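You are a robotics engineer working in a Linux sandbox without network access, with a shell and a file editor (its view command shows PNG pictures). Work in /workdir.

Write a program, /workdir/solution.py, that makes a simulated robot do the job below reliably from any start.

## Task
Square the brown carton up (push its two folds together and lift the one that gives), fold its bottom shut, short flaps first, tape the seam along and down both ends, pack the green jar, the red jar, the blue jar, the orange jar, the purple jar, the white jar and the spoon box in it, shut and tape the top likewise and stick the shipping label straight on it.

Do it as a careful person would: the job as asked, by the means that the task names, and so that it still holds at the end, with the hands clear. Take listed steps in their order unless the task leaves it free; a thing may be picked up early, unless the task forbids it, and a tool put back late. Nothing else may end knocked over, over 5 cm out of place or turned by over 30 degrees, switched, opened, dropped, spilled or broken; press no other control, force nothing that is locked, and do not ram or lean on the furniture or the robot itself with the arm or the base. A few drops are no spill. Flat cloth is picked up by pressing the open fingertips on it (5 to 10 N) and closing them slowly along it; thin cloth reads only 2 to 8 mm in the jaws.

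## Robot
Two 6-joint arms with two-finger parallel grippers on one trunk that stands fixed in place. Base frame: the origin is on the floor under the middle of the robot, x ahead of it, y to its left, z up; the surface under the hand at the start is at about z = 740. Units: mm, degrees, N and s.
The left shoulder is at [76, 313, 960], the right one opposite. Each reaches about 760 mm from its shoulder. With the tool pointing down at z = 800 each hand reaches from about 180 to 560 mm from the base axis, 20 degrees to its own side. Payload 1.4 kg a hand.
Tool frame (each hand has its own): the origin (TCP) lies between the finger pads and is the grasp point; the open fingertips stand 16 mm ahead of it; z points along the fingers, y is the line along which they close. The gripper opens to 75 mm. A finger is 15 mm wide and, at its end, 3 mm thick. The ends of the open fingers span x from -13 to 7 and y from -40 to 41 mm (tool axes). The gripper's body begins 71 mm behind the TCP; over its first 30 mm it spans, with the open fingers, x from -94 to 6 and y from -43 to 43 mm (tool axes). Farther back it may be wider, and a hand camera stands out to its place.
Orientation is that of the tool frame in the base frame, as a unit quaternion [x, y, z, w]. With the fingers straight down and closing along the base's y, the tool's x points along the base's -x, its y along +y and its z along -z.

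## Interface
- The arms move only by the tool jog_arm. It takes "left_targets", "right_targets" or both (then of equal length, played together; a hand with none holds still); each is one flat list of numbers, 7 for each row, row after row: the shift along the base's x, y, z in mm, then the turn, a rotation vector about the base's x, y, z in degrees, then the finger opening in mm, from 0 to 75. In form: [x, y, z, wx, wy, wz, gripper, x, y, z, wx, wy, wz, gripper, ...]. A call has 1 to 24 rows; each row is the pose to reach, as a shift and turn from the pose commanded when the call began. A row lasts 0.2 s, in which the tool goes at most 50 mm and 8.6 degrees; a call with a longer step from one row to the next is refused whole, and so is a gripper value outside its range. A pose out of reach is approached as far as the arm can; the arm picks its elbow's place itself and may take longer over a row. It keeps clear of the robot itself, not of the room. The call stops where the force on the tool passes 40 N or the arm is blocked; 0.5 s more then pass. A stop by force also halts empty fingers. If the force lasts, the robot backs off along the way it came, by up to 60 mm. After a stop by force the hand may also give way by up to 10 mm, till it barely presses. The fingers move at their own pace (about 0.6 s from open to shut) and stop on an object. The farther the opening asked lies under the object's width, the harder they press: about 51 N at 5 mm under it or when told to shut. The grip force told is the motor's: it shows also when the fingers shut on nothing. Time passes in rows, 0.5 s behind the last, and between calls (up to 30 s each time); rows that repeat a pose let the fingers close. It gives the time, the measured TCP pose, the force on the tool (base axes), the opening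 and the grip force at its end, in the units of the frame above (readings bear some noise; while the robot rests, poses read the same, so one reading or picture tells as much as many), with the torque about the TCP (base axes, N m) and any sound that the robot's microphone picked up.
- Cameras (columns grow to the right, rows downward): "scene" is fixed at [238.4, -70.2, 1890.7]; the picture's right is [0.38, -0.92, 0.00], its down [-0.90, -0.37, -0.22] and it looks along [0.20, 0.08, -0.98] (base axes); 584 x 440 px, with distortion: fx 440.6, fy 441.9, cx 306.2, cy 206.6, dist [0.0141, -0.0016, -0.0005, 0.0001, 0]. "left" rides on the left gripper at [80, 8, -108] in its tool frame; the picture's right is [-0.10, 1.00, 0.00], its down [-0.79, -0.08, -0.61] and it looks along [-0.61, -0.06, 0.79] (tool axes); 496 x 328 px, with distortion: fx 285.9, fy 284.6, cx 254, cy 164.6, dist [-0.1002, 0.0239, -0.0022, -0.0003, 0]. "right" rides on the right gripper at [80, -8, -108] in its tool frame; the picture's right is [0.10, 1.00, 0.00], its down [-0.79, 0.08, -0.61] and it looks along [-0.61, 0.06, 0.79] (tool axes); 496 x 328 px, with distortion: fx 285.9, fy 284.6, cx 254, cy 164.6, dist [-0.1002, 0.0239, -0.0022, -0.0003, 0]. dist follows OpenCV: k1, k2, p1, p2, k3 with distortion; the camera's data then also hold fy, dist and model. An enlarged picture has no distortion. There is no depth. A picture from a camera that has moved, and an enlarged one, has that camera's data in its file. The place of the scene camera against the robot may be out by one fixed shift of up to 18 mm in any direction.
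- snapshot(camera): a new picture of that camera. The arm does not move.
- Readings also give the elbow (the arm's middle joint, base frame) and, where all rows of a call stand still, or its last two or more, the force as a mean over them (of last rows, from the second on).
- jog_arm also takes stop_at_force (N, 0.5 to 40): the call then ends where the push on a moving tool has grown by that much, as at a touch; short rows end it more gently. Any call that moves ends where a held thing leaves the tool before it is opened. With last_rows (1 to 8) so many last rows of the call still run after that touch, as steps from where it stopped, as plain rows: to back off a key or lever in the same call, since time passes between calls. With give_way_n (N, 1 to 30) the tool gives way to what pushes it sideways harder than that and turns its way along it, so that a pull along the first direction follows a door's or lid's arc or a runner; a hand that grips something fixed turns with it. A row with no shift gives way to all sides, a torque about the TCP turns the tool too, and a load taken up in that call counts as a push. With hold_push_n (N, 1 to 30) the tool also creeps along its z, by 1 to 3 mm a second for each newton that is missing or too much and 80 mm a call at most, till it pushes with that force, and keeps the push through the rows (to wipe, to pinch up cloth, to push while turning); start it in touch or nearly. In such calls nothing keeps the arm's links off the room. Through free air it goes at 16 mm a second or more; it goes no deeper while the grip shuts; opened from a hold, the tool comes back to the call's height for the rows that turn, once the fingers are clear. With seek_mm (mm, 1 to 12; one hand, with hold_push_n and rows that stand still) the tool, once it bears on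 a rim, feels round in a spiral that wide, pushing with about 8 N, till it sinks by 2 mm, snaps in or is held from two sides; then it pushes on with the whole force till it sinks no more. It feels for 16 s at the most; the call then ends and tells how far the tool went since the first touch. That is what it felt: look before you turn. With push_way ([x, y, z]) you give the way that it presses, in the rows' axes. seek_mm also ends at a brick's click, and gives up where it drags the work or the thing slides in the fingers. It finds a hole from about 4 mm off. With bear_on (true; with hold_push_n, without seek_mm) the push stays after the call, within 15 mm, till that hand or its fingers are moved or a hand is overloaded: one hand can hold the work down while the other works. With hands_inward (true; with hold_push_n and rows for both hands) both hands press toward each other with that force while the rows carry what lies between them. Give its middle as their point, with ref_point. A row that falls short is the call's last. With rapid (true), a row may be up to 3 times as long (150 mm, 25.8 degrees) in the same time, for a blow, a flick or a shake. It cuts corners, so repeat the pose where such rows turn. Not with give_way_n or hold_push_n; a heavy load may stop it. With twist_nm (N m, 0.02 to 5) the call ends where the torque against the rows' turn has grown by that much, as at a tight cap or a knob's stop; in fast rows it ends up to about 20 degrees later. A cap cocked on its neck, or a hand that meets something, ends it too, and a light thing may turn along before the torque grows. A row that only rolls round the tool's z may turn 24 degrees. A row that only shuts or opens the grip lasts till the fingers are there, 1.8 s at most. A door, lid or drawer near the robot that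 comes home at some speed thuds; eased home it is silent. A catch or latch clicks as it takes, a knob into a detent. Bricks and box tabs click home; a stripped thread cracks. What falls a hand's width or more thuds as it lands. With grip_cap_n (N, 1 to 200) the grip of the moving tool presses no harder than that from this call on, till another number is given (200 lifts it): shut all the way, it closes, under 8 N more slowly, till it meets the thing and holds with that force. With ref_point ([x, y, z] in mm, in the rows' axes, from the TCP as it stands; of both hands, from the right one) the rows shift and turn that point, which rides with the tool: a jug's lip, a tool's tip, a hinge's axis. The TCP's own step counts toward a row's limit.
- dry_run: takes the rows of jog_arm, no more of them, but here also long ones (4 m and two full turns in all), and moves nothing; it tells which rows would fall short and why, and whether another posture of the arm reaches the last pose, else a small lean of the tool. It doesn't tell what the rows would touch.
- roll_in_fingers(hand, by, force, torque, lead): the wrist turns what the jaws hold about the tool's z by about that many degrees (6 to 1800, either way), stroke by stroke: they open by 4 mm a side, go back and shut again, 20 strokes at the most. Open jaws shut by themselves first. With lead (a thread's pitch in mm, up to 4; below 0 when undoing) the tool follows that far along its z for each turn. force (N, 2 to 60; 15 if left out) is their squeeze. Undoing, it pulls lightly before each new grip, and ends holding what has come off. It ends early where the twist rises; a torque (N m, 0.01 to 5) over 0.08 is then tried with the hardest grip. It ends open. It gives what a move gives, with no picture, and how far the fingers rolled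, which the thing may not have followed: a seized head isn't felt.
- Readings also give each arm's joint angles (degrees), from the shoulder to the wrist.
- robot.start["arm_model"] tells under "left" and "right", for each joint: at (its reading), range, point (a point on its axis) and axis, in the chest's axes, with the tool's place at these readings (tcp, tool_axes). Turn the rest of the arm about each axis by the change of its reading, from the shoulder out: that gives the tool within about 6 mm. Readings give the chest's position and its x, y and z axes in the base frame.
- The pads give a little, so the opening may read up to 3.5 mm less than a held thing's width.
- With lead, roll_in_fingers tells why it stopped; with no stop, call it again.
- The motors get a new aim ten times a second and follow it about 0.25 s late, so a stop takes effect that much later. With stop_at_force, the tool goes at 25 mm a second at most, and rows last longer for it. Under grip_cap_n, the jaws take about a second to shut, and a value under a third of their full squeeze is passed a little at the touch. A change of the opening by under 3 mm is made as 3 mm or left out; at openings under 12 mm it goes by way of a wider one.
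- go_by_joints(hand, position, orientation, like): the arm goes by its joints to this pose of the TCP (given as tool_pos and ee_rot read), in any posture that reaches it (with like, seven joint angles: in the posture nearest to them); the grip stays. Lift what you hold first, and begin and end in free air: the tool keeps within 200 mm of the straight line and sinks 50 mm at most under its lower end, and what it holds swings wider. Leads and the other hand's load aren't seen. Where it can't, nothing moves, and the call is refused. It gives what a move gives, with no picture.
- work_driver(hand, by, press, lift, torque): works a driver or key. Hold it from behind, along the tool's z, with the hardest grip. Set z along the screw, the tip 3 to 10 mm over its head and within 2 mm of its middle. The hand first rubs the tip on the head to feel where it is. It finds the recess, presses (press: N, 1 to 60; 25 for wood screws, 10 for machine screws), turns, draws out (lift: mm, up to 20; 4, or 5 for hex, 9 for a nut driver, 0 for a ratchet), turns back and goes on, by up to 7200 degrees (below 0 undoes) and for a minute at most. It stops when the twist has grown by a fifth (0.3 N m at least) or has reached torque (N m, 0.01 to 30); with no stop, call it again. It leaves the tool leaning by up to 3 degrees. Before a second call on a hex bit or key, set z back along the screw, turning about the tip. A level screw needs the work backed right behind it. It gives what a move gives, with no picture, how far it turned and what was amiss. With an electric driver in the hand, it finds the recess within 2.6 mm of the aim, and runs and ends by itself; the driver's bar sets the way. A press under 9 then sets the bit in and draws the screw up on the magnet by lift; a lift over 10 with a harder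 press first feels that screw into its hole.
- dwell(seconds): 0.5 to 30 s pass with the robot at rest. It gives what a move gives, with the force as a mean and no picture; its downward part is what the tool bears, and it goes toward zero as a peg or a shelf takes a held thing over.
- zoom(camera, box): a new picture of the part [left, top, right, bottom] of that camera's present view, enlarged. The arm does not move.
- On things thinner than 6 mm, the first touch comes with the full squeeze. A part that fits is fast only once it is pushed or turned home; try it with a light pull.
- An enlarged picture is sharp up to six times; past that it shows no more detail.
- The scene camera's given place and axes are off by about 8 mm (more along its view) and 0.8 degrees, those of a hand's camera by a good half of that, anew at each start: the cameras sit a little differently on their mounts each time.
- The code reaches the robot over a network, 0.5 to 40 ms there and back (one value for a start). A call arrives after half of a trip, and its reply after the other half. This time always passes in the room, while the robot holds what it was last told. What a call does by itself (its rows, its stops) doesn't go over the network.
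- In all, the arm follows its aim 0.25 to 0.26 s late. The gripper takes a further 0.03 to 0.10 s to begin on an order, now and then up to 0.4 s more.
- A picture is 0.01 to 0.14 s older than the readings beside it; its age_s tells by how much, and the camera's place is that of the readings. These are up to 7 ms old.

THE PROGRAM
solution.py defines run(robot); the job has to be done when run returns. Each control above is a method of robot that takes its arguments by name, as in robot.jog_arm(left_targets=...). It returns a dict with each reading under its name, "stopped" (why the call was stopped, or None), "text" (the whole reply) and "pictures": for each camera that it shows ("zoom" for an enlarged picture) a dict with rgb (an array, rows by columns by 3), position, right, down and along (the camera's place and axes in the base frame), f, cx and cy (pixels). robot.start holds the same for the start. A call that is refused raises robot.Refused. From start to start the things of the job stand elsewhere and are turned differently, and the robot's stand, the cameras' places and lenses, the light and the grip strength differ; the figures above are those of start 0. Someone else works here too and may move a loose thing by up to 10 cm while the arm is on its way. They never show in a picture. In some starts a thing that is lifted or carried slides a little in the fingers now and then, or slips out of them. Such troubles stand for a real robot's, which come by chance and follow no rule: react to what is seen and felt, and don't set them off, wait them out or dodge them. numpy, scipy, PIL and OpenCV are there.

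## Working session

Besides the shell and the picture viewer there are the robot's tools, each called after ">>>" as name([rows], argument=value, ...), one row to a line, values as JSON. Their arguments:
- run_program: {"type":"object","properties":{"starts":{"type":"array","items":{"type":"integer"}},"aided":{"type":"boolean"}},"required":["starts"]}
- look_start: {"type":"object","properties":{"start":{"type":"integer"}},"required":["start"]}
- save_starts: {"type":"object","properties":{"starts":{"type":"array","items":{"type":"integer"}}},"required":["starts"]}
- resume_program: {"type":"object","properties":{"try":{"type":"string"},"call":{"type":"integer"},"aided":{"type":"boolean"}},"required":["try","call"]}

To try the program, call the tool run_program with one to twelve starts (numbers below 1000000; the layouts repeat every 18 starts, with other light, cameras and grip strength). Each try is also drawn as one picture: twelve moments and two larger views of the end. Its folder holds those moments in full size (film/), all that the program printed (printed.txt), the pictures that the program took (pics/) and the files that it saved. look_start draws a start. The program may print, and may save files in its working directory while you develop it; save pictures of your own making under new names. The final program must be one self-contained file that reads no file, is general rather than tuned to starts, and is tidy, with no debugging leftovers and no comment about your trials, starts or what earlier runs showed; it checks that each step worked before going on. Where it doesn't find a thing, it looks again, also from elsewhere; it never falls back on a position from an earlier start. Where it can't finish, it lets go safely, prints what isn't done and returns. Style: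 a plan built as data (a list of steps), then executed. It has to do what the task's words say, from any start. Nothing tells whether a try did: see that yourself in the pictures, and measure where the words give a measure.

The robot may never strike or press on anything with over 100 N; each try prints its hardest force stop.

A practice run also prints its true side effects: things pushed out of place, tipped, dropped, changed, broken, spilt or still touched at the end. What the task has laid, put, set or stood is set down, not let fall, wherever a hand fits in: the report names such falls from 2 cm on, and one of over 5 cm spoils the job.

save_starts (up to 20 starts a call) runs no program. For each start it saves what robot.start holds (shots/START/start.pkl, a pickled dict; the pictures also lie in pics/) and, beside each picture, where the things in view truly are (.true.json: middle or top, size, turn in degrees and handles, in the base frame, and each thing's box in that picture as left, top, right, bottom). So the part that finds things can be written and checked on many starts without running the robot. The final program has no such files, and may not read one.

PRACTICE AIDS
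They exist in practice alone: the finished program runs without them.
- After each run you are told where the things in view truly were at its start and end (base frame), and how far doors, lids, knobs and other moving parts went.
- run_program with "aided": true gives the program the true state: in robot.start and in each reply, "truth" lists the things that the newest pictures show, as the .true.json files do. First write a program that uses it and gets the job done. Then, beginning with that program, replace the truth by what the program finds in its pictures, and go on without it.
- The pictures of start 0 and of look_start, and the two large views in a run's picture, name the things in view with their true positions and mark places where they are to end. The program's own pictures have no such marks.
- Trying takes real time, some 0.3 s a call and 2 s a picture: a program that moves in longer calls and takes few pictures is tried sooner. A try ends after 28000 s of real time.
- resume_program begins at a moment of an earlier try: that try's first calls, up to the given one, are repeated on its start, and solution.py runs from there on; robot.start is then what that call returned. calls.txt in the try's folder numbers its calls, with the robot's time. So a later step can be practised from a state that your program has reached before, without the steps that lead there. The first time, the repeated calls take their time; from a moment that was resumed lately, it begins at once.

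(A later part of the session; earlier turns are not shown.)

```bash
cd /workdir; cat dev/aid.py dev/x18.py dev/b.sh dev/ed.py; cat /tmp/ev.py; cat dev/st.py; ls; df -h /workdir | tail -1; free -m
```

```text
# ---- development aids (never in the final program)
import pickle, time, sys, resource
np.set_printoptions(precision=1, suppress=True, linewidth=170)
def I(v): return '['+' '.join(f'{x:.0f}' for x in np.ravel(v))+']'
class Dev(Cell):
    def __init__(s,robot,cal=None):
        IN_SIM.append(1); Cell.__init__(s,robot); s.log=[]; s.n=0; s.truth={}; s.x={}; s.see(robot.start)
        if 'scene' in robot.start.get('pictures',{}): s.scene_cam={k:v for k,v in robot.start['pictures']['scene'].items() if k!='rgb'}
    def see(s,r):
        s.t=r.get('t',getattr(s,'t',0)); s.fresh={t['name'] for t in r.get('truth',[])}
        for t in r.get('truth',[]): s.truth[t['name']]=t
    def call(s,control,**kw):
        r=Cell.call(s,control,**kw); s.n+=1; s.see(r)
        extra=[l for l in r['text'].split('\n') if l and not any(l.startswith(k) for k in('stops so','t:','left_','right_','chest','left joints','right joints'))]
        if extra and control=='jog_arm' and not('stop_at_force' in kw and len(extra)==1): print(f'[{s.n}]',[e[:150] for e in extra])
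        s.log.append(dict({k:v for k,v in r.items() if k not in('pictures','text','arm_model')},n=s.n,control=control,cams={c:{k:v for k,v in p.items() if k!='rgb'} for c,p in r.get('pictures',{}).items()},
            arms={h:dict(pose=a.pose,reading=a.reading,errors=a.errors) for h,a in s.arms.items()}))
        return r
    def mark(s,name):
        """state for resume_program"""
        st={k:v for k,v in s.__dict__.items() if k not in('robot','log','survey')}; st['or_else']=[]
        open(f'state_{name}.pkl','wb').write(pickle.dumps(plain(st)))
    def troubled(s):
        import traceback; print('   at',' < '.join(f'{f.name}:{f.lineno}' for f in traceback.extract_tb(sys.exc_info()[2])[::-1]),f'[{s.n}]'); s.troubles=getattr(s,'troubles',[])+[str(sys.exc_info()[1])[:60]]; s.snap('scene'); s.ang()
    def save(s): pickle.dump(s.log,open('log.pkl','wb'))
    def snap(s,c): return s.call('snapshot',camera=c)['pictures'][c]
    def zoom_at(s,p,size):
        c=s.scene_cam; d=np.asarray(p,float)-c['position']; z=d@c['along']; u=c['cx']+c['f']*(d@c['right'])/z; v=c['cy']+c['f']*(d@c['down'])/z
        w=min(size*c['f']/z/2,219); u=np.clip(u,w*1.32,584-w*1.32); v=np.clip(v,w,440-w)
        return s.call('zoom',camera='scene',box=[int(b) for b in(max(0,u-w*1.32),v-w,min(584,u+w*1.32),v+w)])
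    def st(s,tag='',hs=HANDS):
        o=f'[{s.n}] {tag}'
        for h in hs:
            a=s.arms[h]; p=at(a.pose,a.contact); o+=f' |{h[0].upper()} p{I(p)} e{I(p-at(a.aim,a.contact))} F{a.push()} w{a.width:.0f}'
        print(o)
    def ang(s,tag=''):
        print('   ',tag,' '.join(f"{''.join(w[0] for w in n.split()[2:])}={t['now']:.0f}{'' if n in s.fresh else '?'}" for n,t in sorted(s.truth.items(),key=lambda x:x[0][::-1]) if 'now' in t and 'carton' in n and n not in('brown carton back wall',) and abs(t['now'])>1.5),
              *[f"{I(t['centre'])} y{t['yaw']:.0f} t{t['tilt']}" for n,t in s.truth.items() if n=='brown carton'])
def plain(o):
    if isinstance(o,tuple) and hasattr(o,'_fields'): return {'@t':type(o).__name__,'v':[plain(x) for x in o]}
    if isinstance(o,dict): return {k:plain(v) for k,v in o.items()}
    if isinstance(o,(list,tuple)): return type(o)(plain(x) for x in o)
    if type(o).__name__ in globals() and hasattr(o,'__dict__'): return {'@o':type(o).__name__,'v':plain(o.__dict__)}
    return o
def unplain(o):
    if isinstance(o,dict):
        if o.get('@t')=='Load' and len(o['v'])<8: return NO_LOAD
        if '@t' in o: return globals()[o['@t']](*[unplain(x) for x in o['v']])
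        if '@o' in o: x=object.__new__(globals()[o['@o']]); x.__dict__.update(unplain(o['v'])); return x
        return {k:unplain(v) for k,v in o.items()}
    if isinstance(o,(list,tuple)): return type(o)(unplain(x) for x in o)
    return o
def resume(robot,run,name):
    import glob; IN_SIM.append(1)
    d=object.__new__(Dev); d.__dict__.update(unplain(pickle.load(open(glob.glob(f'/workdir/runs/{run}*/state_{name}.pkl')[0],'rb')))); d.robot=robot; d.log=[]; d.views=[]; d.__dict__.setdefault('taped',set()); [a.__dict__.setdefault('stopped',False) for a in d.arms.values()]
    return d
def truth_things(d):
    for n,t in d.truth.items():
        T=on_table(*t['centre'][:2],t.get('yaw',0)) if 'centre' in t else None
        if n.endswith('jar'): d.things[n]=[drum(T,24,56)]
        if n=='spoon box': d.things[n]=[block(T,(-58,-17,0),(58,17,32))]
def true_box(d,bottom_up):
    """pose of the upright carton (z up) from the truth"""
    t=d.truth['brown carton']
    c=np.array(t['centre'],float); near=d.guess
    yaw=heading(near)+wrap(t['yaw']-heading(near),180); y=along(rot(Z,yaw),Y); s=np.sign((place(near)-c)@y)
    T=shift(c+s*76.75*y)@rot(Z,yaw); T[2,3]=TABLE+(HALF_FLAT if bottom_up else 49); return T
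def true_gun(d):
    g=d.truth['red tape gun']; return on_table(*g['handles'][0][:2],g['yaw'])@shift(0,0,GUN_LEVEL)
def gun_now(d,tag=''):
    g=d.truth['red tape gun']; a=d.arms['right']; G=a.pose@inv(d.grasp)
    print(tag,GUN,I(g['centre']),I(g['handles'][0]),g['yaw'],g['tilt'],'' if 'red tape gun' in d.fresh else 'STALE','model',I(at(G,(92.7,17.8,0))),I(place(G)))
def tape_rep(d,seam,tag,pic=230):
    R=d.arms['right']; L=d.arms['left']; p=at(inv(seam)@R.pose,R.contact); Gn=inv(seam)@R.pose@inv(TAPE_GRASP)
    if pic: d.zoom_at(at(R.pose,R.contact),pic)
    else: d.snap('scene')
    g=d.truth['red tape gun']; t=d.truth['brown carton']
    print(f'[{d.n}]',tag,'roller',I(p),'e',I(atan2(-Gn[2,0],-Gn[0,0])),'axis',I(100*Gn[:3,2]),'F',along(inv(seam),R.push()),'L',along(inv(seam),L.push()),'gun',held_error(d,'right'),'box',box_error(d),'t',t['tilt'])
def held_error(d,hand):
    a=d.arms[hand]; n={GUN:'red tape gun',LABEL:'shipping label'}.get(a.load.name,a.load.name); t=d.truth[n]; G=inv(d.gauge@a.pose@inv(a.load.grasp))
    if a.load.name==GUN: o=I(at(G,t['handles'][0]))+I(at(G,t['centre'])-(92.7,17.8,0))
    else: o=I(at(G,t['centre']))+f" t{t['tilt']}"
    return o+('' if n in d.fresh else '?')
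def held_rep(d,hand,tag):
    d.tag=tag; take_view(d,hand); d.tag=''; print(f'[{d.n}] held',tag,held_error(d,hand),'w',d.arms[hand].width)
def pack_rep(d):
    F=inv(d.gauge@floor(d.box)); print('   packed',' '.join(f"{n[0]}{I(at(F,d.truth[n]['centre']))}t{d.truth[n]['tilt']}{'' if n in d.fresh else '?'}" for n in d.packed))
def label_rep(d,tag,size=260):
    d.zoom_at(at(lid(d.box),(0,0,20)),size); t=d.truth['shipping label']; print(tag,I(at(inv(lid(d.box)),t['centre'])),round(wrap(t['yaw']-90-heading(d.box),180)),t['tilt'],t['foot_top_z'],'' if t['name'] in d.fresh else 'STALE'); d.ang()

_take_view=take_view; _overview=overview
def keep_view(cell,v):
    if not IN_SIM: return v
    o=dict(v.__dict__,n=cell.n,truth={k:cell.truth[k] for k in cell.fresh},tag=getattr(cell,'tag',''),arms={h:dict(pose=a.pose,width=a.width,load=a.load,errors=a.errors) for h,a in cell.arms.items()})
    o['clear']=cv2.imencode('.png',np.uint8(o['clear']*255))[1]; o['rgb']=cv2.imencode('.png',np.ascontiguousarray(o['rgb']))[1]
    o['cell']={k:getattr(cell,k,None) for k in('things','box','upper','lower','sleeve','opened','poses','gauge','table','packed')}
    with open('views.pkl','ab') as f: pickle.dump([plain(o)],f)
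    return v
def take_view(cell,hand,pose=None): return keep_view(cell,_take_view(cell,hand,pose))
def overview(cell): return keep_view(cell,_overview(cell))
def load_views(f):
    V=[]; f=open(f,'rb'); O=[]
    while f.peek(1): O+=pickle.load(f)
    for o in O:
        v=object.__new__(HandView if 'hand' in o else View); v.__dict__.update(unplain(o)); v.clear=np.float32(cv2.imdecode(v.clear,-1)/255); v.rgb=cv2.imdecode(v.rgb,-1); V.append(v)
        if hasattr(v,'distortion'):
            K=np.vstack([np.c_[np.diag(v.focus),v.centre],Z]); m,_=cv2.initUndistortRectifyMap(K,np.array(v.distortion,float),None,K,v.rgb.shape[1::-1],cv2.CV_32FC2)
            v.rgb=cv2.remap(v.rgb,m,None,cv2.INTER_CUBIC); v.clear=np.float32(cv2.remap(v.clear,m,None,cv2.INTER_NEAREST))
    return V
def true_flat(d):
    c=d.truth['brown carton']; return on_table(*c['centre'][:2],c['yaw']+90)@shift(0,-75,0)

import builtins
def print(*a,**k):
    """everything goes to out.txt; only say() reaches the reply"""
    if 'FAKE' in globals() or not IN_SIM: return builtins.print(*a,**k)
    with open('out.txt','a') as f: builtins.print(*a,**k,file=f)
def say(*a): builtins.print(*a)
IN_SIM=[]
def compare_truth(d):
    """perceived places against the truth, after a rigid fit (kept as d.gauge: mine -> true)"""
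    T=d.truth; P={n:(place(d.poses[n]),T[n]['centre']) for n in ITEMS if n in T}
    P.update(flat=(place(d.sleeve),T['brown carton']['centre']),gun=(place(d.poses[GUN]),T['red tape gun']['handles'][0]),label=(place(d.poses[FEEDER]),T['shipping label']['centre']))
    A,B=[np.array([[*p[k][:2],0] for p in P.values()]) for k in(0,1)]
    r=least_squares(lambda x:(at(shift(*x[:2],0)@rot(Z,x[2]),A)-B)[:,:2].ravel(),np.zeros(3),loss='soft_l1'); d.gauge=shift(*r.x[:2],0)@rot(Z,r.x[2])
    return f'gauge{r.x} '+' '.join(f'{n[:3]}{I(e)}' for n,e in zip(P,r.fun.reshape(-1,2)))+' yaw'+str(vec(wrap(heading(d.sleeve)-T['brown carton']['yaw']-90),wrap(heading(d.poses[GUN])-T['red tape gun']['yaw']),wrap(heading(d.poses[FEEDER])-T['shipping label']['yaw']-90),wrap(heading(d.poses[SPOON_BOX])-T[SPOON_BOX]['yaw'],180))+r.x[2])

def report(d,name,found,true):
    e=at(d.gauge,place(found))-true; print('   found',name,I(place(found)),I(heading(found)),'err',I(e),'' if name in d.fresh else '?')
def box_error(d):
    t=d.truth['brown carton']; B=d.gauge@d.box; c=at(inv(B),t['centre'])
    return f"err {I([c[0],abs(c[1])-76.75,c[2]])} yaw {wrap(heading(B)-t['yaw'],180):.1f}{'' if 'brown carton' in d.fresh else '?'}"
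_find_box=find_box
def find_box(d,*a):
    r=_find_box(d,*a); print('   box',I(place(d.box)),I(heading(d.box)),box_error(d) if hasattr(d,'gauge') else '',end=''); d.ang(); return r
def go(d,first=0,last=99):
    t0=time.time(); k=first
    try:
        for k,step in list(enumerate(PLAN))[first:last]:
            print(f'== {k} {step.name} [call {d.n} t={d.t:.0f} real {time.time()-t0:.0f} cpu {time.process_time():.0f} mem {resource.getrusage(resource.RUSAGE_SELF).ru_maxrss//1024}]'); d.mark(str(k))
            if not attempt(d,step): say('FAILED',k,step.name,getattr(d,'troubles',[])); return
            if k==2: print(compare_truth(d))
        d.mark(str(k+1)); say('done',getattr(d,'troubles',[]))
    except Exception:
        import traceback; print(traceback.format_exc()); say('CRASH',k,traceback.format_exc()[-200:])
    finally:
        print('memory',resource.getrusage(resource.RUSAGE_SELF).ru_maxrss//1024,'cpu',round(time.process_time()))
def run(robot): go(Dev(robot))
#!/bin/bash
# b.sh experiment.py -> solution.py from src modules + aids + experiment
cd /workdir; cat src/[a-y]*.py dev/aid.py "$@" > solution.py; python3 -m py_compile solution.py
def path(f): return '/workdir/'+(f if '/' in f else f'src/{f}.py')
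def sub(f,a,b,n=1):
    f=path(f); s=open(f).read(); assert s.count(a)>=1,(f,a); assert n==0 or s.count(a)==n,(f,a,s.count(a)); open(f,'w').write(s.replace(a,b))
def between(f,a,b,new):
    """replaces from the start of a up to (not including) b; b=None: to the end"""
    f=path(f); s=open(f).read(); assert s.count(a)==1,(f,a,s.count(a)); i=s.index(a); j=len(s) if b is None else s.index(b,i+1); open(f,'w').write(s[:i]+new+s[j:])
"""events: (run, n, state, [scene,left,right])"""
import sys; sys.path.insert(0,'/workdir/dev')
from st import *
def events(pat,want=lambda c:True):
    for f in sorted(glob.glob(f'/workdir/runs/{pat}/views.pkl')):
        V=load_views(f); run=f.split('/')[-2]
        d=load(run.split('start')[1],3,run[:3])
        for a,b,c in zip(V,V[1:],V[2:]):
            if not hasattr(a,'hand') and getattr(b,'hand','')=='left' and getattr(c,'hand','')=='right' and b.cell['box'] is not None and want(b.cell):
                e=d.supposed(); e.__dict__.update(b.cell); e.upper=tuple(e.upper); e.lower=tuple(e.lower); e.name=f'{run[4:]}@{b.n}'
                yield e,[a,b,c]
"""load(start,step) -> offline cell; draw(cells) -> pics/m.png"""
import sys,glob,pickle,time; sys.path.insert(0,'/workdir')
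from solution import *
import solution as S
def load(s,k,run=None):
    f=glob.glob(f'/workdir/runs/{run}_start{s}/state_{k}.pkl')[0] if run else f'/tmp/off{s}/state_{k}.pkl'
    d=object.__new__(Dev); d.__dict__.update(unplain(pickle.load(open(f,'rb')))); d.log=[]; d.name=f'{s}@{k}'; return d
def px(p): return np.int32(np.stack([(620-p[...,1])/2.6,(900-p[...,0])/2.6],-1))
def plot(d,marks=(),boxes=()):
    im=np.full((320,470,3),255,'uint8'); cv2.rectangle(im,tuple(px(d.table[0]).tolist()),tuple(px(d.table[1]).tolist()),(225,225,225),-1)
    col={'carton':(60,120,170),GUN:(0,0,220),FEEDER:(90,70,60),'board':(200,200,160),'clutter':(220,170,120),'robot':(120,120,120),'green jar':(0,160,0),'red jar':(0,0,200),'blue jar':(220,80,0),'orange jar':(0,140,255),'purple jar':(160,0,130),'white jar':(170,170,170),SPOON_BOX:(0,210,230)}
    for n,ss in d.things.items():
        for s in ss:
            if n in col:
                c=corners(s); c=c[c[:,2]>700] if n=='board' else c
                cv2.polylines(im,[cv2.convexHull(px(c))],True,col[n],1+(n in ITEMS))
    for b in BASE.values(): cv2.circle(im,tuple(px(b).tolist()),4,(0,0,0),-1)
    for B in boxes: cv2.polylines(im,[cv2.convexHull(px(carried(B,box_outline(45,45))))],True,(0,160,0),1)
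    for p,yaw,c in marks:
        a=px(np.asarray(p,float)); b=px(np.asarray(p,float)[:2]+12*vec(cos(yaw),sin(yaw))); cv2.line(im,tuple(a.tolist()),tuple(b.tolist()),c,1)
    cv2.putText(im,d.name,(5,20),0,0.6,(0,0,0),2); return im
def draw(ims,cols=3):
    ims=list(ims)+[np.full_like(ims[0],255)]*(-len(ims)%cols)
    cv2.imwrite('/workdir/pics/m.png',np.vstack([np.hstack(ims[i:i+cols]) for i in range(0,len(ims),cols)]))
__pycache__
dev
pics
runs
shots
solution.py
src
start0
/dev/vda        252G  6.0G   76G   8% /
               total        used        free      shared  buff/cache   available
Mem:            3984         357        3302          13         563        3627
Swap:              0           0           0
```

```bash
cd /workdir; cat src/a_geometry.py src/b_arm.py; cat dev/off.py dev/offs.sh dev/offr.sh dev/fake.py dev/f.sh dev/v.py
```

```text
"""Square, fold, tape, pack and label a shipping carton with two soft-jointed arms.

Lengths are in mm, angles in degrees, forces in N. A pose is a 4 x 4 matrix in the base frame;
most functions also take whole arrays of poses, so that many ways of doing a step can be
compared at once.
"""
import copy
import itertools
import re
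from collections import namedtuple
from functools import partial

import cv2
import numpy as np
from scipy import ndimage, sparse
from scipy.optimize import least_squares
from scipy.spatial.transform import Rotation


class Trouble(Exception):
    """A step could not be done, or did not have its effect."""


def expect(holds, otherwise):
    if not holds:
        raise Trouble(otherwise)


# ---------------------------------------------------------------------------------------------
# Geometry
# ---------------------------------------------------------------------------------------------

X, Y, Z = np.eye(3)
DOWN = np.diag([-1.0, 1.0, -1.0, 1.0])
TABLE = 740.0


def vec(*parts):
    return np.stack(np.broadcast_arrays(*parts), -1).astype(float)


def sin(angle):
    return np.sin(np.radians(angle))


def cos(angle):
    return np.cos(np.radians(angle))


def atan2(y, x):
    return np.degrees(np.arctan2(y, x))


def wrap(angle, period=360):
    return (angle + period / 2) % period - period / 2


def norm(v):
    return np.linalg.norm(v, axis=-1)


def unit(v):
    return np.asarray(v, float) / norm(v)[..., None]


def shift(*parts):
    """A pure shift, from a vector or from its three parts."""
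    offset = vec(*parts) if len(parts) == 3 else np.asarray(parts[0], float)
    pose = np.broadcast_to(np.eye(4), offset.shape[:-1] + (4, 4)).copy()
    pose[..., :3, 3] = offset
    return pose


def rot(axis, angle):
    """A pure turn about a unit axis."""
    x, y, z = axis
    cross = np.array([[0, -z, y, 0], [z, 0, -x, 0], [-y, x, 0, 0], [0, 0, 0, 0]])
    angle = np.asarray(angle, float)[..., None, None]
    return np.eye(4) + sin(angle) * cross + (1 - cos(angle)) * (cross @ cross)


def twist(numbers):
    """The pose given by a shift and a rotation vector."""
    numbers = np.asarray(numbers, float)
    pose = shift(numbers[..., :3])
    pose[..., :3, :3] = Rotation.from_rotvec(numbers[..., 3:6], degrees=True).as_matrix()
    return pose


def turn_between(a, b):
    """The rotation vector, in base axes, that takes pose a to pose b."""
    turn = b[..., :3, :3] @ np.swapaxes(a[..., :3, :3], -1, -2)
    return Rotation.from_matrix(turn).as_rotvec(degrees=True)


def blend(a, b, share):
    """The poses at these shares of the straight way from a to b."""
    share = np.asarray(share, float)[..., None]
    pose = twist(np.concatenate([share * np.zeros(3), share * turn_between(a, b)], -1)) @ a
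    pose[..., :3, 3] = place(a) + share * (place(b) - place(a))
    return pose


def inv(pose):
    back = np.zeros_like(pose)
    back[..., :3, :3] = np.swapaxes(pose[..., :3, :3], -1, -2)
    back[..., :3, 3] = -np.einsum('...ij,...j->...i', back[..., :3, :3], place(pose))
    back[..., 3, 3] = 1
    return back


def place(pose):
    return pose[..., :3, 3]


def heading(pose):
    return atan2(pose[..., 1, 0], pose[..., 0, 0])


def along(pose, direction):
    return np.einsum('...ij,...j->...i', pose[..., :3, :3], np.asarray(direction, float))


def at(pose, point):
    return along(pose, point) + place(pose)


def on_table(x, y, yaw=0):
    return shift(x, y, TABLE) @ rot(Z, yaw)


def choices(**ranges):
    """All combinations of the named values, as one column of shape (n, 1) for each name."""
    columns = np.array(list(itertools.product(*ranges.values())), float).T[..., None]
    return namedtuple('Choices', ranges)(*columns)


Solid = namedtuple('Solid', 'pose half rounding', defaults=(0,))


def block(pose, low, high):
    """The solid between two corners given in this frame."""
    low, high = np.asarray(low, float), np.asarray(high, float)
    return Solid(pose @ shift((low + high) / 2), np.abs(high - low) / 2)


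def drum(pose, radius, height):
    """An upright cylinder standing on the origin of this frame."""
    return Solid(pose @ shift(0, 0, height / 2), vec(radius, radius, height / 2), radius)


def gap(balls, solids):
    """The least room between balls (..., n, 4: centre and radius) and the solids."""
    columns = np.swapaxes(balls, -1, -2).astype('float32', order='C')
    radii = columns[..., 3, :].copy()
    columns[..., 3, :] = 1
    least = np.full(radii.shape, 999, 'float32')
    for pose, half, rounding in solids:
        local = np.abs(np.float32(inv(pose)[..., :3, :]) @ columns) - np.float32(half - rounding * (X + Y))[:, None]
        x, y, z = np.moveaxis(local, -2, 0)
        least = np.minimum(least, corner_distance(corner_distance(x, y) - rounding, z))
    return np.float64((least - radii).min(-1))


def corner_distance(x, y):
    """The signed distance from the quadrant where x and y are both negative."""
    return np.sqrt(np.maximum(x, 0) ** 2 + np.maximum(y, 0) ** 2) + np.minimum(np.maximum(x, y), 0)


def gap_between(a, b):
    """The least room between two sets of balls."""
    if a.size > 50000 and b.ndim == 2:
        return np.concatenate([gap_between(half, b) for half in np.array_split(a, 2)])
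    squares = a[..., :3] @ np.swapaxes(-2 * b[..., :3], -1, -2)
    squares += (a[..., :3] ** 2).sum(-1)[..., None] + 0.01
    squares += (b[..., :3] ** 2).sum(-1)[..., None, :]
    return ((np.sqrt(squares) - b[..., None, :, 3]).min(-1) - a[..., 3]).min(-1)


def portions(numbers, size):
    """Splits a long job into parts, to spare memory."""
    return np.array_split(numbers, 1 + len(numbers) // size)


def carried(pose, balls):
    """Balls given in a frame, in the base frame."""
    centres = balls[..., :3] @ np.swapaxes(pose[..., :3, :3], -1, -2) + place(pose)[..., None, :]
    return np.concatenate([centres, np.broadcast_to(balls[..., 3:], centres.shape[:-1] + (1,))], -1)


# ---------------------------------------------------------------------------------------------
# The arms: kinematics and shape
# ---------------------------------------------------------------------------------------------

HANDS = ('left', 'right')
OTHER = {'left': 'right', 'right': 'left'}
SIDE = {'left': -1, 'right': 1}
BASE = {hand: vec(60, -300 * side, 960) for hand, side in SIDE.items()}
JOINT_LOW = vec(-148, -88, 2, -88, 2, -118)
JOINT_HIGH = vec(173, 118, 175, 88, 178, 118)
STIFFNESS = vec(300, 330, 250, 12, 12, 10) * 1000
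UPPER_ARM, FOREARM, WRIST, WRIST_TO_TCP = 264, vec(-60, 0, 245), 74, vec(44, 0, 166.3)
LINK_WEIGHTS = ((1, 14.4, (0, 0, 132)), (2, 9.6, (-30, 0, 122)), (3, 4.6, (0, 0, 37)),
                (4, 3.9, (0, 0, 20)), (5, 6.9, (5, 0, 80)))
FLEX_PER_NM = vec(0, 0.05, 0.02, 0.3, 0.3, 0)
PLAY = vec(0, 0.1, 0, 0.1, 0.1, 0.2)
TIP = 16
FINGER_PROFILE = ((1.5, 3, -6), (12, 5.6, -15), (23, 8, -25), (36, 12.5, -36), (48, 17, -47),
                  (60, 21, -66), (71, 24, -93))


def joint_axes(hand):
    side = SIDE[hand]
    return np.array([side * Z, Y, Y, Y, side * X, side * Z])


def link_frames(hand, joints):
    """The frames of the six links, each with its origin on its joint."""
    angles = np.moveaxis(joints - vec(0, 0, 0, 0, 90, 0), -1, 0)
    offsets = (BASE[hand], 20 * X, UPPER_ARM * Z, FOREARM, WRIST * Z, 0 * Z)
    frames, frame = [], np.eye(4)
    for offset, axis, angle in zip(offsets, joint_axes(hand), angles):
        frame = frame @ shift(offset) @ rot(axis, angle)
        frames.append(frame)
    return frames


def forward(hand, joints):
    return link_frames(hand, joints)[5] @ shift(WRIST_TO_TCP)


def inverse(hand, pose):
    """The joint angles for a pose; the elbow angle is negative where it is too far away."""
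    wrist = at(pose, -WRIST_TO_TCP) - BASE[hand]
    swing = atan2(wrist[..., 1], wrist[..., 0])
    local = rot(Z, -swing) @ pose
    lean = np.degrees(np.arcsin(np.clip(-local[..., 1, 2], -1, 1)))
    slope = wrap(atan2(local[..., 0, 2], local[..., 2, 2]) - 120) + 120
    roll = heading(rot(X, -lean) @ rot(Y, -slope) @ local)
    out = np.hypot(wrist[..., 0], wrist[..., 1]) - 20 - WRIST * sin(slope)
    up = wrist[..., 2] - WRIST * cos(slope)
    lower, crank = norm(FOREARM), atan2(-FOREARM[0], FOREARM[2])
    cosine = (out ** 2 + up ** 2 - UPPER_ARM ** 2 - lower ** 2) / (2 * UPPER_ARM * lower)
    bend = np.degrees(np.arccos(np.clip(cosine, -1, 1)))
    shoulder = atan2(out, up) - atan2(lower * sin(bend), UPPER_ARM + lower * cos(bend))
    elbow = np.where(cosine < 1, bend + crank, -100 * cosine)
    side = SIDE[hand]
    return vec(side * swing, shoulder, elbow, slope - shoulder - elbow, 90 + side * lean, side * roll)


def joint_room(joints):
    """Degrees left before the nearest joint limit; a nearly straight elbow counts as one."""
    room = np.minimum(joints - JOINT_LOW, JOINT_HIGH - joints)
    return np.minimum(room.min(-1), (joints[..., 2] - 22) / 2)


def joint_torques(hand, frames, point, force, link=5):
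    """What a force at a point of this link does to each joint, in N mm."""
    torques = [(along(frame, axis) * np.cross(point - place(frame), force)).sum(-1) * (n <= link)
               for n, (frame, axis) in enumerate(zip(frames, joint_axes(hand)))]
    return vec(*torques)


def flex(hand, joints):
    """How far the arm's own weight bends the joints beyond their readings."""
    frames = link_frames(hand, joints)
    torque = sum(joint_torques(hand, frames, at(frames[link], middle), -weight * Z, link)
                 for link, weight, middle in LINK_WEIGHTS) / 1000
    return FLEX_PER_NM * torque + PLAY * np.tanh(torque / 0.1)


def finger_shape():
    """Balls that fill one finger, its inner face at y = 0; the first two are its tip."""
    return np.array([(x, thick / 2, TIP - depth, thick / 2)
                     for depth, thick, back in FINGER_PROFILE
                     for x in np.linspace(7 - thick / 2, back + thick / 2, 2 + int(depth ** 0.5 / 2.4))])


def finger_edges():
    """Points along the four edges of one finger."""
    depths, thick, back = np.array(FINGER_PROFILE).T
    return np.array([(x, y, TIP - depth) for depth in range(0, 72, 4)
                     for x in (7, np.interp(depth, depths, back)) for y in (0, np.interp(depth, depths, thick))])


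FINGER, FINGER_EDGES = finger_shape(), finger_edges()
HAND_BODY = np.array(
    [(x, y, -80, 14) for x in (-81, -56, -31, -6) for y in (-29, 0, 29)]
    + [(x, y, z, 2) for x in (-93, 6) for y in (-41, 41) for z in (-72, -90)]
    + [(-44, 0, z, 29) for z in (-110, -145, -180)] + [(-85, 0, -104, 14)]
    + [(x, 0, -127, 8) for x in (0, 20, 40, 60)] + [(90, 0, -125, 24)], float)
LINK_SHAPES = {1: np.array([(0, 0, z, 42) for z in (90, 180, 264)], float),
               2: np.array([(-60, 0, z, 42) for z in (10, 70, 130, 190, 245)], float),
               3: np.array([(-40, 0, 30, 38), (-65, 0, 74, 40)], float)}
LINK_MARGIN = 26


def finger_balls(opening, first=0):
    """Both fingers in the tool frame, from ball number `first` on."""
    one = FINGER[first:] + np.asarray(opening, float)[..., None, None] * vec(0, 0.5, 0, 0)
    return np.concatenate([one, one * vec(1, -1, 1, 1)], -2)


def body_balls(hand, joints):
    """The arm and the hand without its fingers."""
    frames = link_frames(hand, joints)
    parts = [carried(frames[link], shape) for link, shape in LINK_SHAPES.items()]
    return np.concatenate(parts + [carried(frames[5] @ shift(WRIST_TO_TCP), HAND_BODY)], -2)


def arm_balls(hand, pose, opening):
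    fingers = carried(pose, finger_balls(opening))
    return np.concatenate([body_balls(hand, inverse(hand, pose)), fingers], -2)


def arms_apart(a, b):
    """The room between the balls of two arms; the robot itself keeps a margin round their links."""
    links = sum(map(len, LINK_SHAPES.values()))
    to_links = np.minimum(gap_between(a[..., :links, :], b), gap_between(a, b[..., :links, :]))
    return np.minimum(gap_between(a, b), to_links - LINK_MARGIN)


"""plans the whole job offline from a recorded 'seen' state: no physics, perception assumed right.  off.py START [first [last]]"""
import sys,glob,pickle,os,time,numpy as np
sys.path.insert(0,'/workdir'); import solution as S
start=sys.argv[1]; first=int(sys.argv[2]) if len(sys.argv)>2 else 3; last=int(sys.argv[3]) if len(sys.argv)>3 else 99
os.makedirs(f'/tmp/off{start}',exist_ok=True); os.chdir(f'/tmp/off{start}')
f=f'state_{first}.pkl' if first>3 else (sorted(glob.glob(f'/workdir/runs/*_start{start}/state_3.pkl')) or glob.glob(f'/workdir/runs/058_start{start}/state_seen.pkl'))[-1]
if len(sys.argv)>4: f=glob.glob(f'/workdir/runs/{sys.argv[4]}_start{start}/state_{first}.pkl')[0]
d=object.__new__(S.Dev); d.__dict__.update(S.unplain(pickle.load(open(f,'rb')))); d.log=[]; d.or_else=[]
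for a in d.arms.values(): a.stopped=False
if 'items' in d.__dict__:
    d.poses=dict(d.items); d.handled=set(); d.sounds=''; d.poses[S.GUN]=d.gun; d.poses[S.FEEDER]=d.label; d.things[S.GUN]=d.things.pop('gun'); d.things[S.FEEDER]=d.things.pop('feeder'); del d.items
if 'seen' in f: d.flat=d.sleeve; d.bottom_up=False
if not hasattr(d,'taped'):
    d.taped=set(); pts=np.vstack([d.points(n) for n in (S.FEEDER,*S.ITEMS) if n in d.things])[:,:2]
    d.table=np.array([(pickle.load(open('/workdir/dev/edges.pkl','rb'))[int(start)%18],pts[:,1].min()),pts.max(0)+25]) if first==3 else np.array([(pickle.load(open('/workdir/dev/edges.pkl','rb'))[int(start)%18],d.table[0,1]),d.table[1]+25])
if first==3 and int(start)<18 and not os.path.basename(os.path.dirname(f))>'063':
    grid,m,_=S.unplain(pickle.load(open('/tmp/clut.pkl','rb')))[int(start)]; pa,n=S.ndimage.label(m)
    d.things['clutter']=[S.block(np.eye(4),(*p.min(0)[:2]-5,740),(*p.max(0)[:2]+5,812)) for k in range(n) if len(p:=grid[pa==k+1])>120]
    if start=='11': d.set_thing('red jar',S.on_table(*d.truth['red jar']['centre'][:2]))
d.upper=tuple(d.upper); d.lower=tuple(d.lower)
class Fake:
    class Refused(Exception): pass
    def __init__(s): s.T={h:a.command for h,a in d.arms.items()}; s.r={'t':d.t}; s.jog_arm(**{h+'_targets':[0]*6+[a.opening] for h,a in d.arms.items()})
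    def jog_arm(s,**kw):
        for h in S.HANDS:
            if h+'_targets' in kw:
                rows=np.reshape(kw[h+'_targets'],(-1,7)); n=len(rows); r=rows[-1]; T=S.twist([0,0,0,*r[3:6]])@s.T[h]; T[:3,3]=s.T[h][:3,3]+r[:3]; s.T[h]=T; q=S.inverse(h,T)
                s.r.update({h+'_tool_pos':list(T[:3,3]),h+'_ee_rot':list(S.Rotation.from_matrix(T[:3,:3]).as_quat()),h+'_width':r[6],h+'_joint angles':[*q[:2],0,*q[2:]]})
        s.r.update(t=s.r['t']+.5+.2*n,stopped=None,text='',pictures={}); return dict(s.r)
    def dwell(s,seconds): return dict(s.r,**{h+'_mean force':[0,0,0] for h in S.HANDS})
d.robot=Fake(); S.FAKE=True; S.TRIES=1
def expect(ok,msg):
    if not ok and ('room' in msg or 'free way' in msg or 'reach' in msg): raise S.Trouble(msg)
S.expect=expect; nop=lambda *a,**k:None
S.find_box=lambda c:setattr(c,'or_else',[]); S.expect_unmoved=S.held_rep=S.pack_rep=S.take_view=S.tape_rep=S.label_rep=nop
S.find_sleeve=S.find_item=S.find_label=lambda c,*a:c.go_home(*S.HANDS); S.find_gun=lambda c:c.go_home('right')
S.item_search=S.gun_search=lambda *a:(lambda v,near,r:S.Found(near,True)); S.Dev.zoom_at=S.Dev.st=S.Dev.ang=S.Dev.snap=nop; S.Dev.grip=lambda c,h,o:(S.Cell.grip(c,h,o),np.nan)[1]; S.holds_on=lambda a:True; S.Dev.catch_up=S.Dev.press=lambda *a,**k:0
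S.go(d,first,last)
#!/bin/bash
# offs.sh "starts" [first [last]] -> /tmp/offN.txt
cd /workdir; export OMP_NUM_THREADS=1 OPENBLAS_NUM_THREADS=1
echo $1 | tr ' ' '\n' | xargs -P2 -I{} sh -c "python3 dev/off.py {} $2 $3 > /tmp/off{}.txt 2>&1"
#!/bin/bash
for s in $1; do echo -n "$s: "; grep -h "^==\|^stand\|^move\|FAIL\|^done\|CRASH\|Error" /tmp/off$s.txt | sed 's/^== \([0-9]*\).*/@\1/; s/^stand /s/; s/^move \([a-z]*\).*/M\1/' | tr '\n' ' ' | sed 's/\(@[0-9]* \)*\(@[0-9]* \)/\2/g; s/s-inf /s/g' | cut -c1-400; tail -1 /tmp/off$s.txt | sed 's/memory//'; done
"""runs solution.py against a kinematic stand-in (no physics) to catch errors"""
import sys,pickle,numpy as np,os
sys.path.insert(0,'/workdir'); os.chdir('/tmp')
import solution as S
class Fake:
    class Refused(Exception): pass
    def __init__(s,start):
        s.start=pickle.load(open(f'/workdir/shots/{start}/start.pkl','rb'))
        sys.path.insert(0,'/workdir/dev'); import lay
        s.start['truth']=list({**lay.truth(11),**lay.truth(start)}.values()); s.r=dict(s.start); s.T={h:S.Arm(h,s.start).reading for h in S.HANDS}; s.rows=0
    def jog_arm(s,**kw):
        n=0
        for h in S.HANDS:
            if h+'_targets' in kw:
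                rows=np.reshape(kw[h+'_targets'],(-1,7)); n=len(rows); r=rows[-1]; T=S.twist([0,0,0,*r[3:6]])@s.T[h]; T[:3,3]=s.T[h][:3,3]+r[:3]; s.T[h]=T; q=S.inverse(h,T)
                s.r.update({h+'_tool_pos':list(T[:3,3]),h+'_ee_rot':list(S.Rotation.from_matrix(T[:3,:3]).as_quat()),h+'_width':r[6],h+'_joint angles':[*q[:2],0,*q[2:]]})
        s.r.update(t=s.r['t']+.5+.2*n,stopped=None,text='',pictures={}); return dict(s.r)
    def snapshot(s,camera): return dict(s.r,pictures=s.start['pictures'])
    def zoom(s,camera,box): return dict(s.r,pictures={'zoom':s.start['pictures'][camera]})
    def dwell(s,seconds): return dict(s.r,**{h+'_mean force':[0,0,0] for h in S.HANDS})
S.FAKE=True; S.expect=lambda *a:None
_res=S.resume
def resume(robot,run,name):
    d=_res(robot,run,name); robot.start['truth']=robot.r['truth']=list(d.truth.values()); robot.T={h:a.command for h,a in d.arms.items()}
    robot.jog_arm(**{h+'_targets':[0,0,0,0,0,0,a.opening] for h,a in d.arms.items()}); return d
S.resume=resume
S.run(Fake(int(sys.argv[1]) if len(sys.argv)>1 else 6))
#!/bin/bash
# f.sh RUN first last : that part of out.txt
awk -v a="== $2 " -v b="== $3 " 'index($0,a){p=1} index($0,b){p=0} p' /workdir/runs/$1/out.txt | sed 's/np.float64//g; s/<spoon box 0...>//g; s/bbf=90.\? lbf=9[01].\? rbf=9[01].\? fbf=90.\? //' | grep -v "heard: rip\|^   at " | cut -c1-${W:-170}
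import sys; sys.path.insert(0,'/workdir')
from solution import *
ims=[]
for spec in sys.argv[1:]:
    run,a,b=spec.split(':')
    for v in load_views(f'runs/{run}/views.pkl'):
        if int(a)<=v.n<=int(b):
            im=cv2.resize(v.rgb,(496,328)); im=np.uint8(np.clip(im*min(2,235/np.percentile(im,99)),0,255))
            cv2.putText(im,f'{run[4:]} {v.n} {getattr(v,"hand","scene")}',(4,14),0,0.5,(255,255,0)); ims.append(im)
while len(ims)%3: ims.append(0*ims[0])
cv2.imwrite('pics/m.png',np.vstack([np.hstack(ims[i:i+3]) for i in range(0,len(ims),3)])[...,::-1])
```

```bash
cd /workdir; for r in runs/06[23]_start*; do awk -v r=${r##*/} '/^== /{k=$2} /^carry /{if(s)print s; s=r" @"k":"; c=0} /carried/&&/\|L/{c++; getline; n=split($0,a," "); s=s" "a[n]} END{print s}' $r/out.txt; done | grep -v "t0 t0 t0" | awk '{printf "%s | ", $0; if(NR%3==0)print ""}' | sed 's/_start/:/g'
```

```text
062:1 @3: t22 t86 t89 | 062:1 @6: t91 t91 t91 | 062:1 @7: t90 t90 t90 | 
062:1 @7: t90 t89 t89 | 062:1 @7: t118 t172 t179 | 062:1 @7: t126 t75 t88 | 
062:1 @18: t90 t90 t90 | 062:12 @3: t25 t101 t99 | 062:12 @6: t90 t91 t90 | 
062:12 @7: t124 t170 t161 | 062:12 @7: t162 t110 t90 | 062:14 @3: t23 t105 t88 | 
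062:14 @6: t90 t91 t90 | 062:14 @7: t124 t171 t179 | 062:14 @7: t142 t81 t90 | 
062:14 @7: t73 t22 t4 | 062:14 @8: t4 t4 t0 | 062:15 @3: t23 t88 t90 | 
062:15 @6: t91 t91 t90 | 062:15 @7: t118 t172 t177 | 062:15 @7: t159 t107 t90 | 
062:16 @3: t22 t86 t88 | 062:16 @6: t89 t90 t90 | 062:17 @3: t31 t96 t94 | 
062:17 @6: t90 t91 t90 | 062:17 @7: t123 t179 t179 | 062:17 @7: t162 t109 t90 | 
062:17 @17: t90 t90 t90 | 062:17 @18: t90 t90 t90 | 062:4 @3: t22 t86 t89 | 
062:4 @6: t90 t91 t90 | 062:4 @7: t121 t180 t167 | 062:4 @7: t86 t57 t90 | 
 | 063:19 @3: t23 t90 t90 | 063:19 @6: t91 t93 t91 | 
063:19 @7: t89 t89 t90 | 063:19 @7: t115 t169 t180 | 063:19 @7: t162 t111 t91 | 
063:19 @17: t90 t90 t90 | 063:19 @18: t90 t90 t90 | 063:19 @18: t90 t90 t90 | 
 | 063:22 @3: t31 t97 t90 | 063:22 @6: t91 t91 t90 | 
063:22 @7: t122 t180 t175 | 063:22 @7: t180 t179 t180 | 063:22 @7: t145 t83 t90 | 
063:27 @3: t29 t88 t90 | 063:27 @6: t90 t91 t91 | 063:27 @6: t90 t90 t90 | 
063:27 @7: t89 t90 t90 | 063:27 @7: t90 t90 t90 | 063:27 @7: t120 t176 t180 | 
063:27 @7: t161 t109 t90 | 063:27 @18: t90 t90 t90 | 063:27 @18: t90 t90 t90 | 
063:28 @3: t0 t1 t1 | 063:28 @3: t31 t116 t116 | 063:29 @3: t22 t85 t90 | 
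063:29 @6: t91 t92 t90 | 063:29 @7: t109 t164 t179 | 063:29 @7: t162 t109 t91 | 
063:30 @3: t25 t87 t88 | 063:30 @6: t90 t90 t90 | 063:30 @7: t120 t177 t179 | 
063:30 @7: t162 t103 t90 | 063:30 @17: t90 t90 t90 | 063:30 @18: t90 t90 t90 | 
063:30 @18: t90 t90 t90 | 063:31 @3: t29 t93 t90 | 063:31 @6: t90 t90 t90 | 
063:31 @6: t90 t90 t90 | 063:31 @7: t89 t90 t90 | 063:31 @7: t90 t90 t90 | 
063:31 @7: t120 t176 t180 | 063:31 @7: t162 t54 t34 | 063:31 @8: t1 t1 t0 | 
063:32 @3: t23 t88 t90 | 063:32 @6: t90 t91 t90 | 063:32 @6: t91 t91 t90 | 
 | 
```

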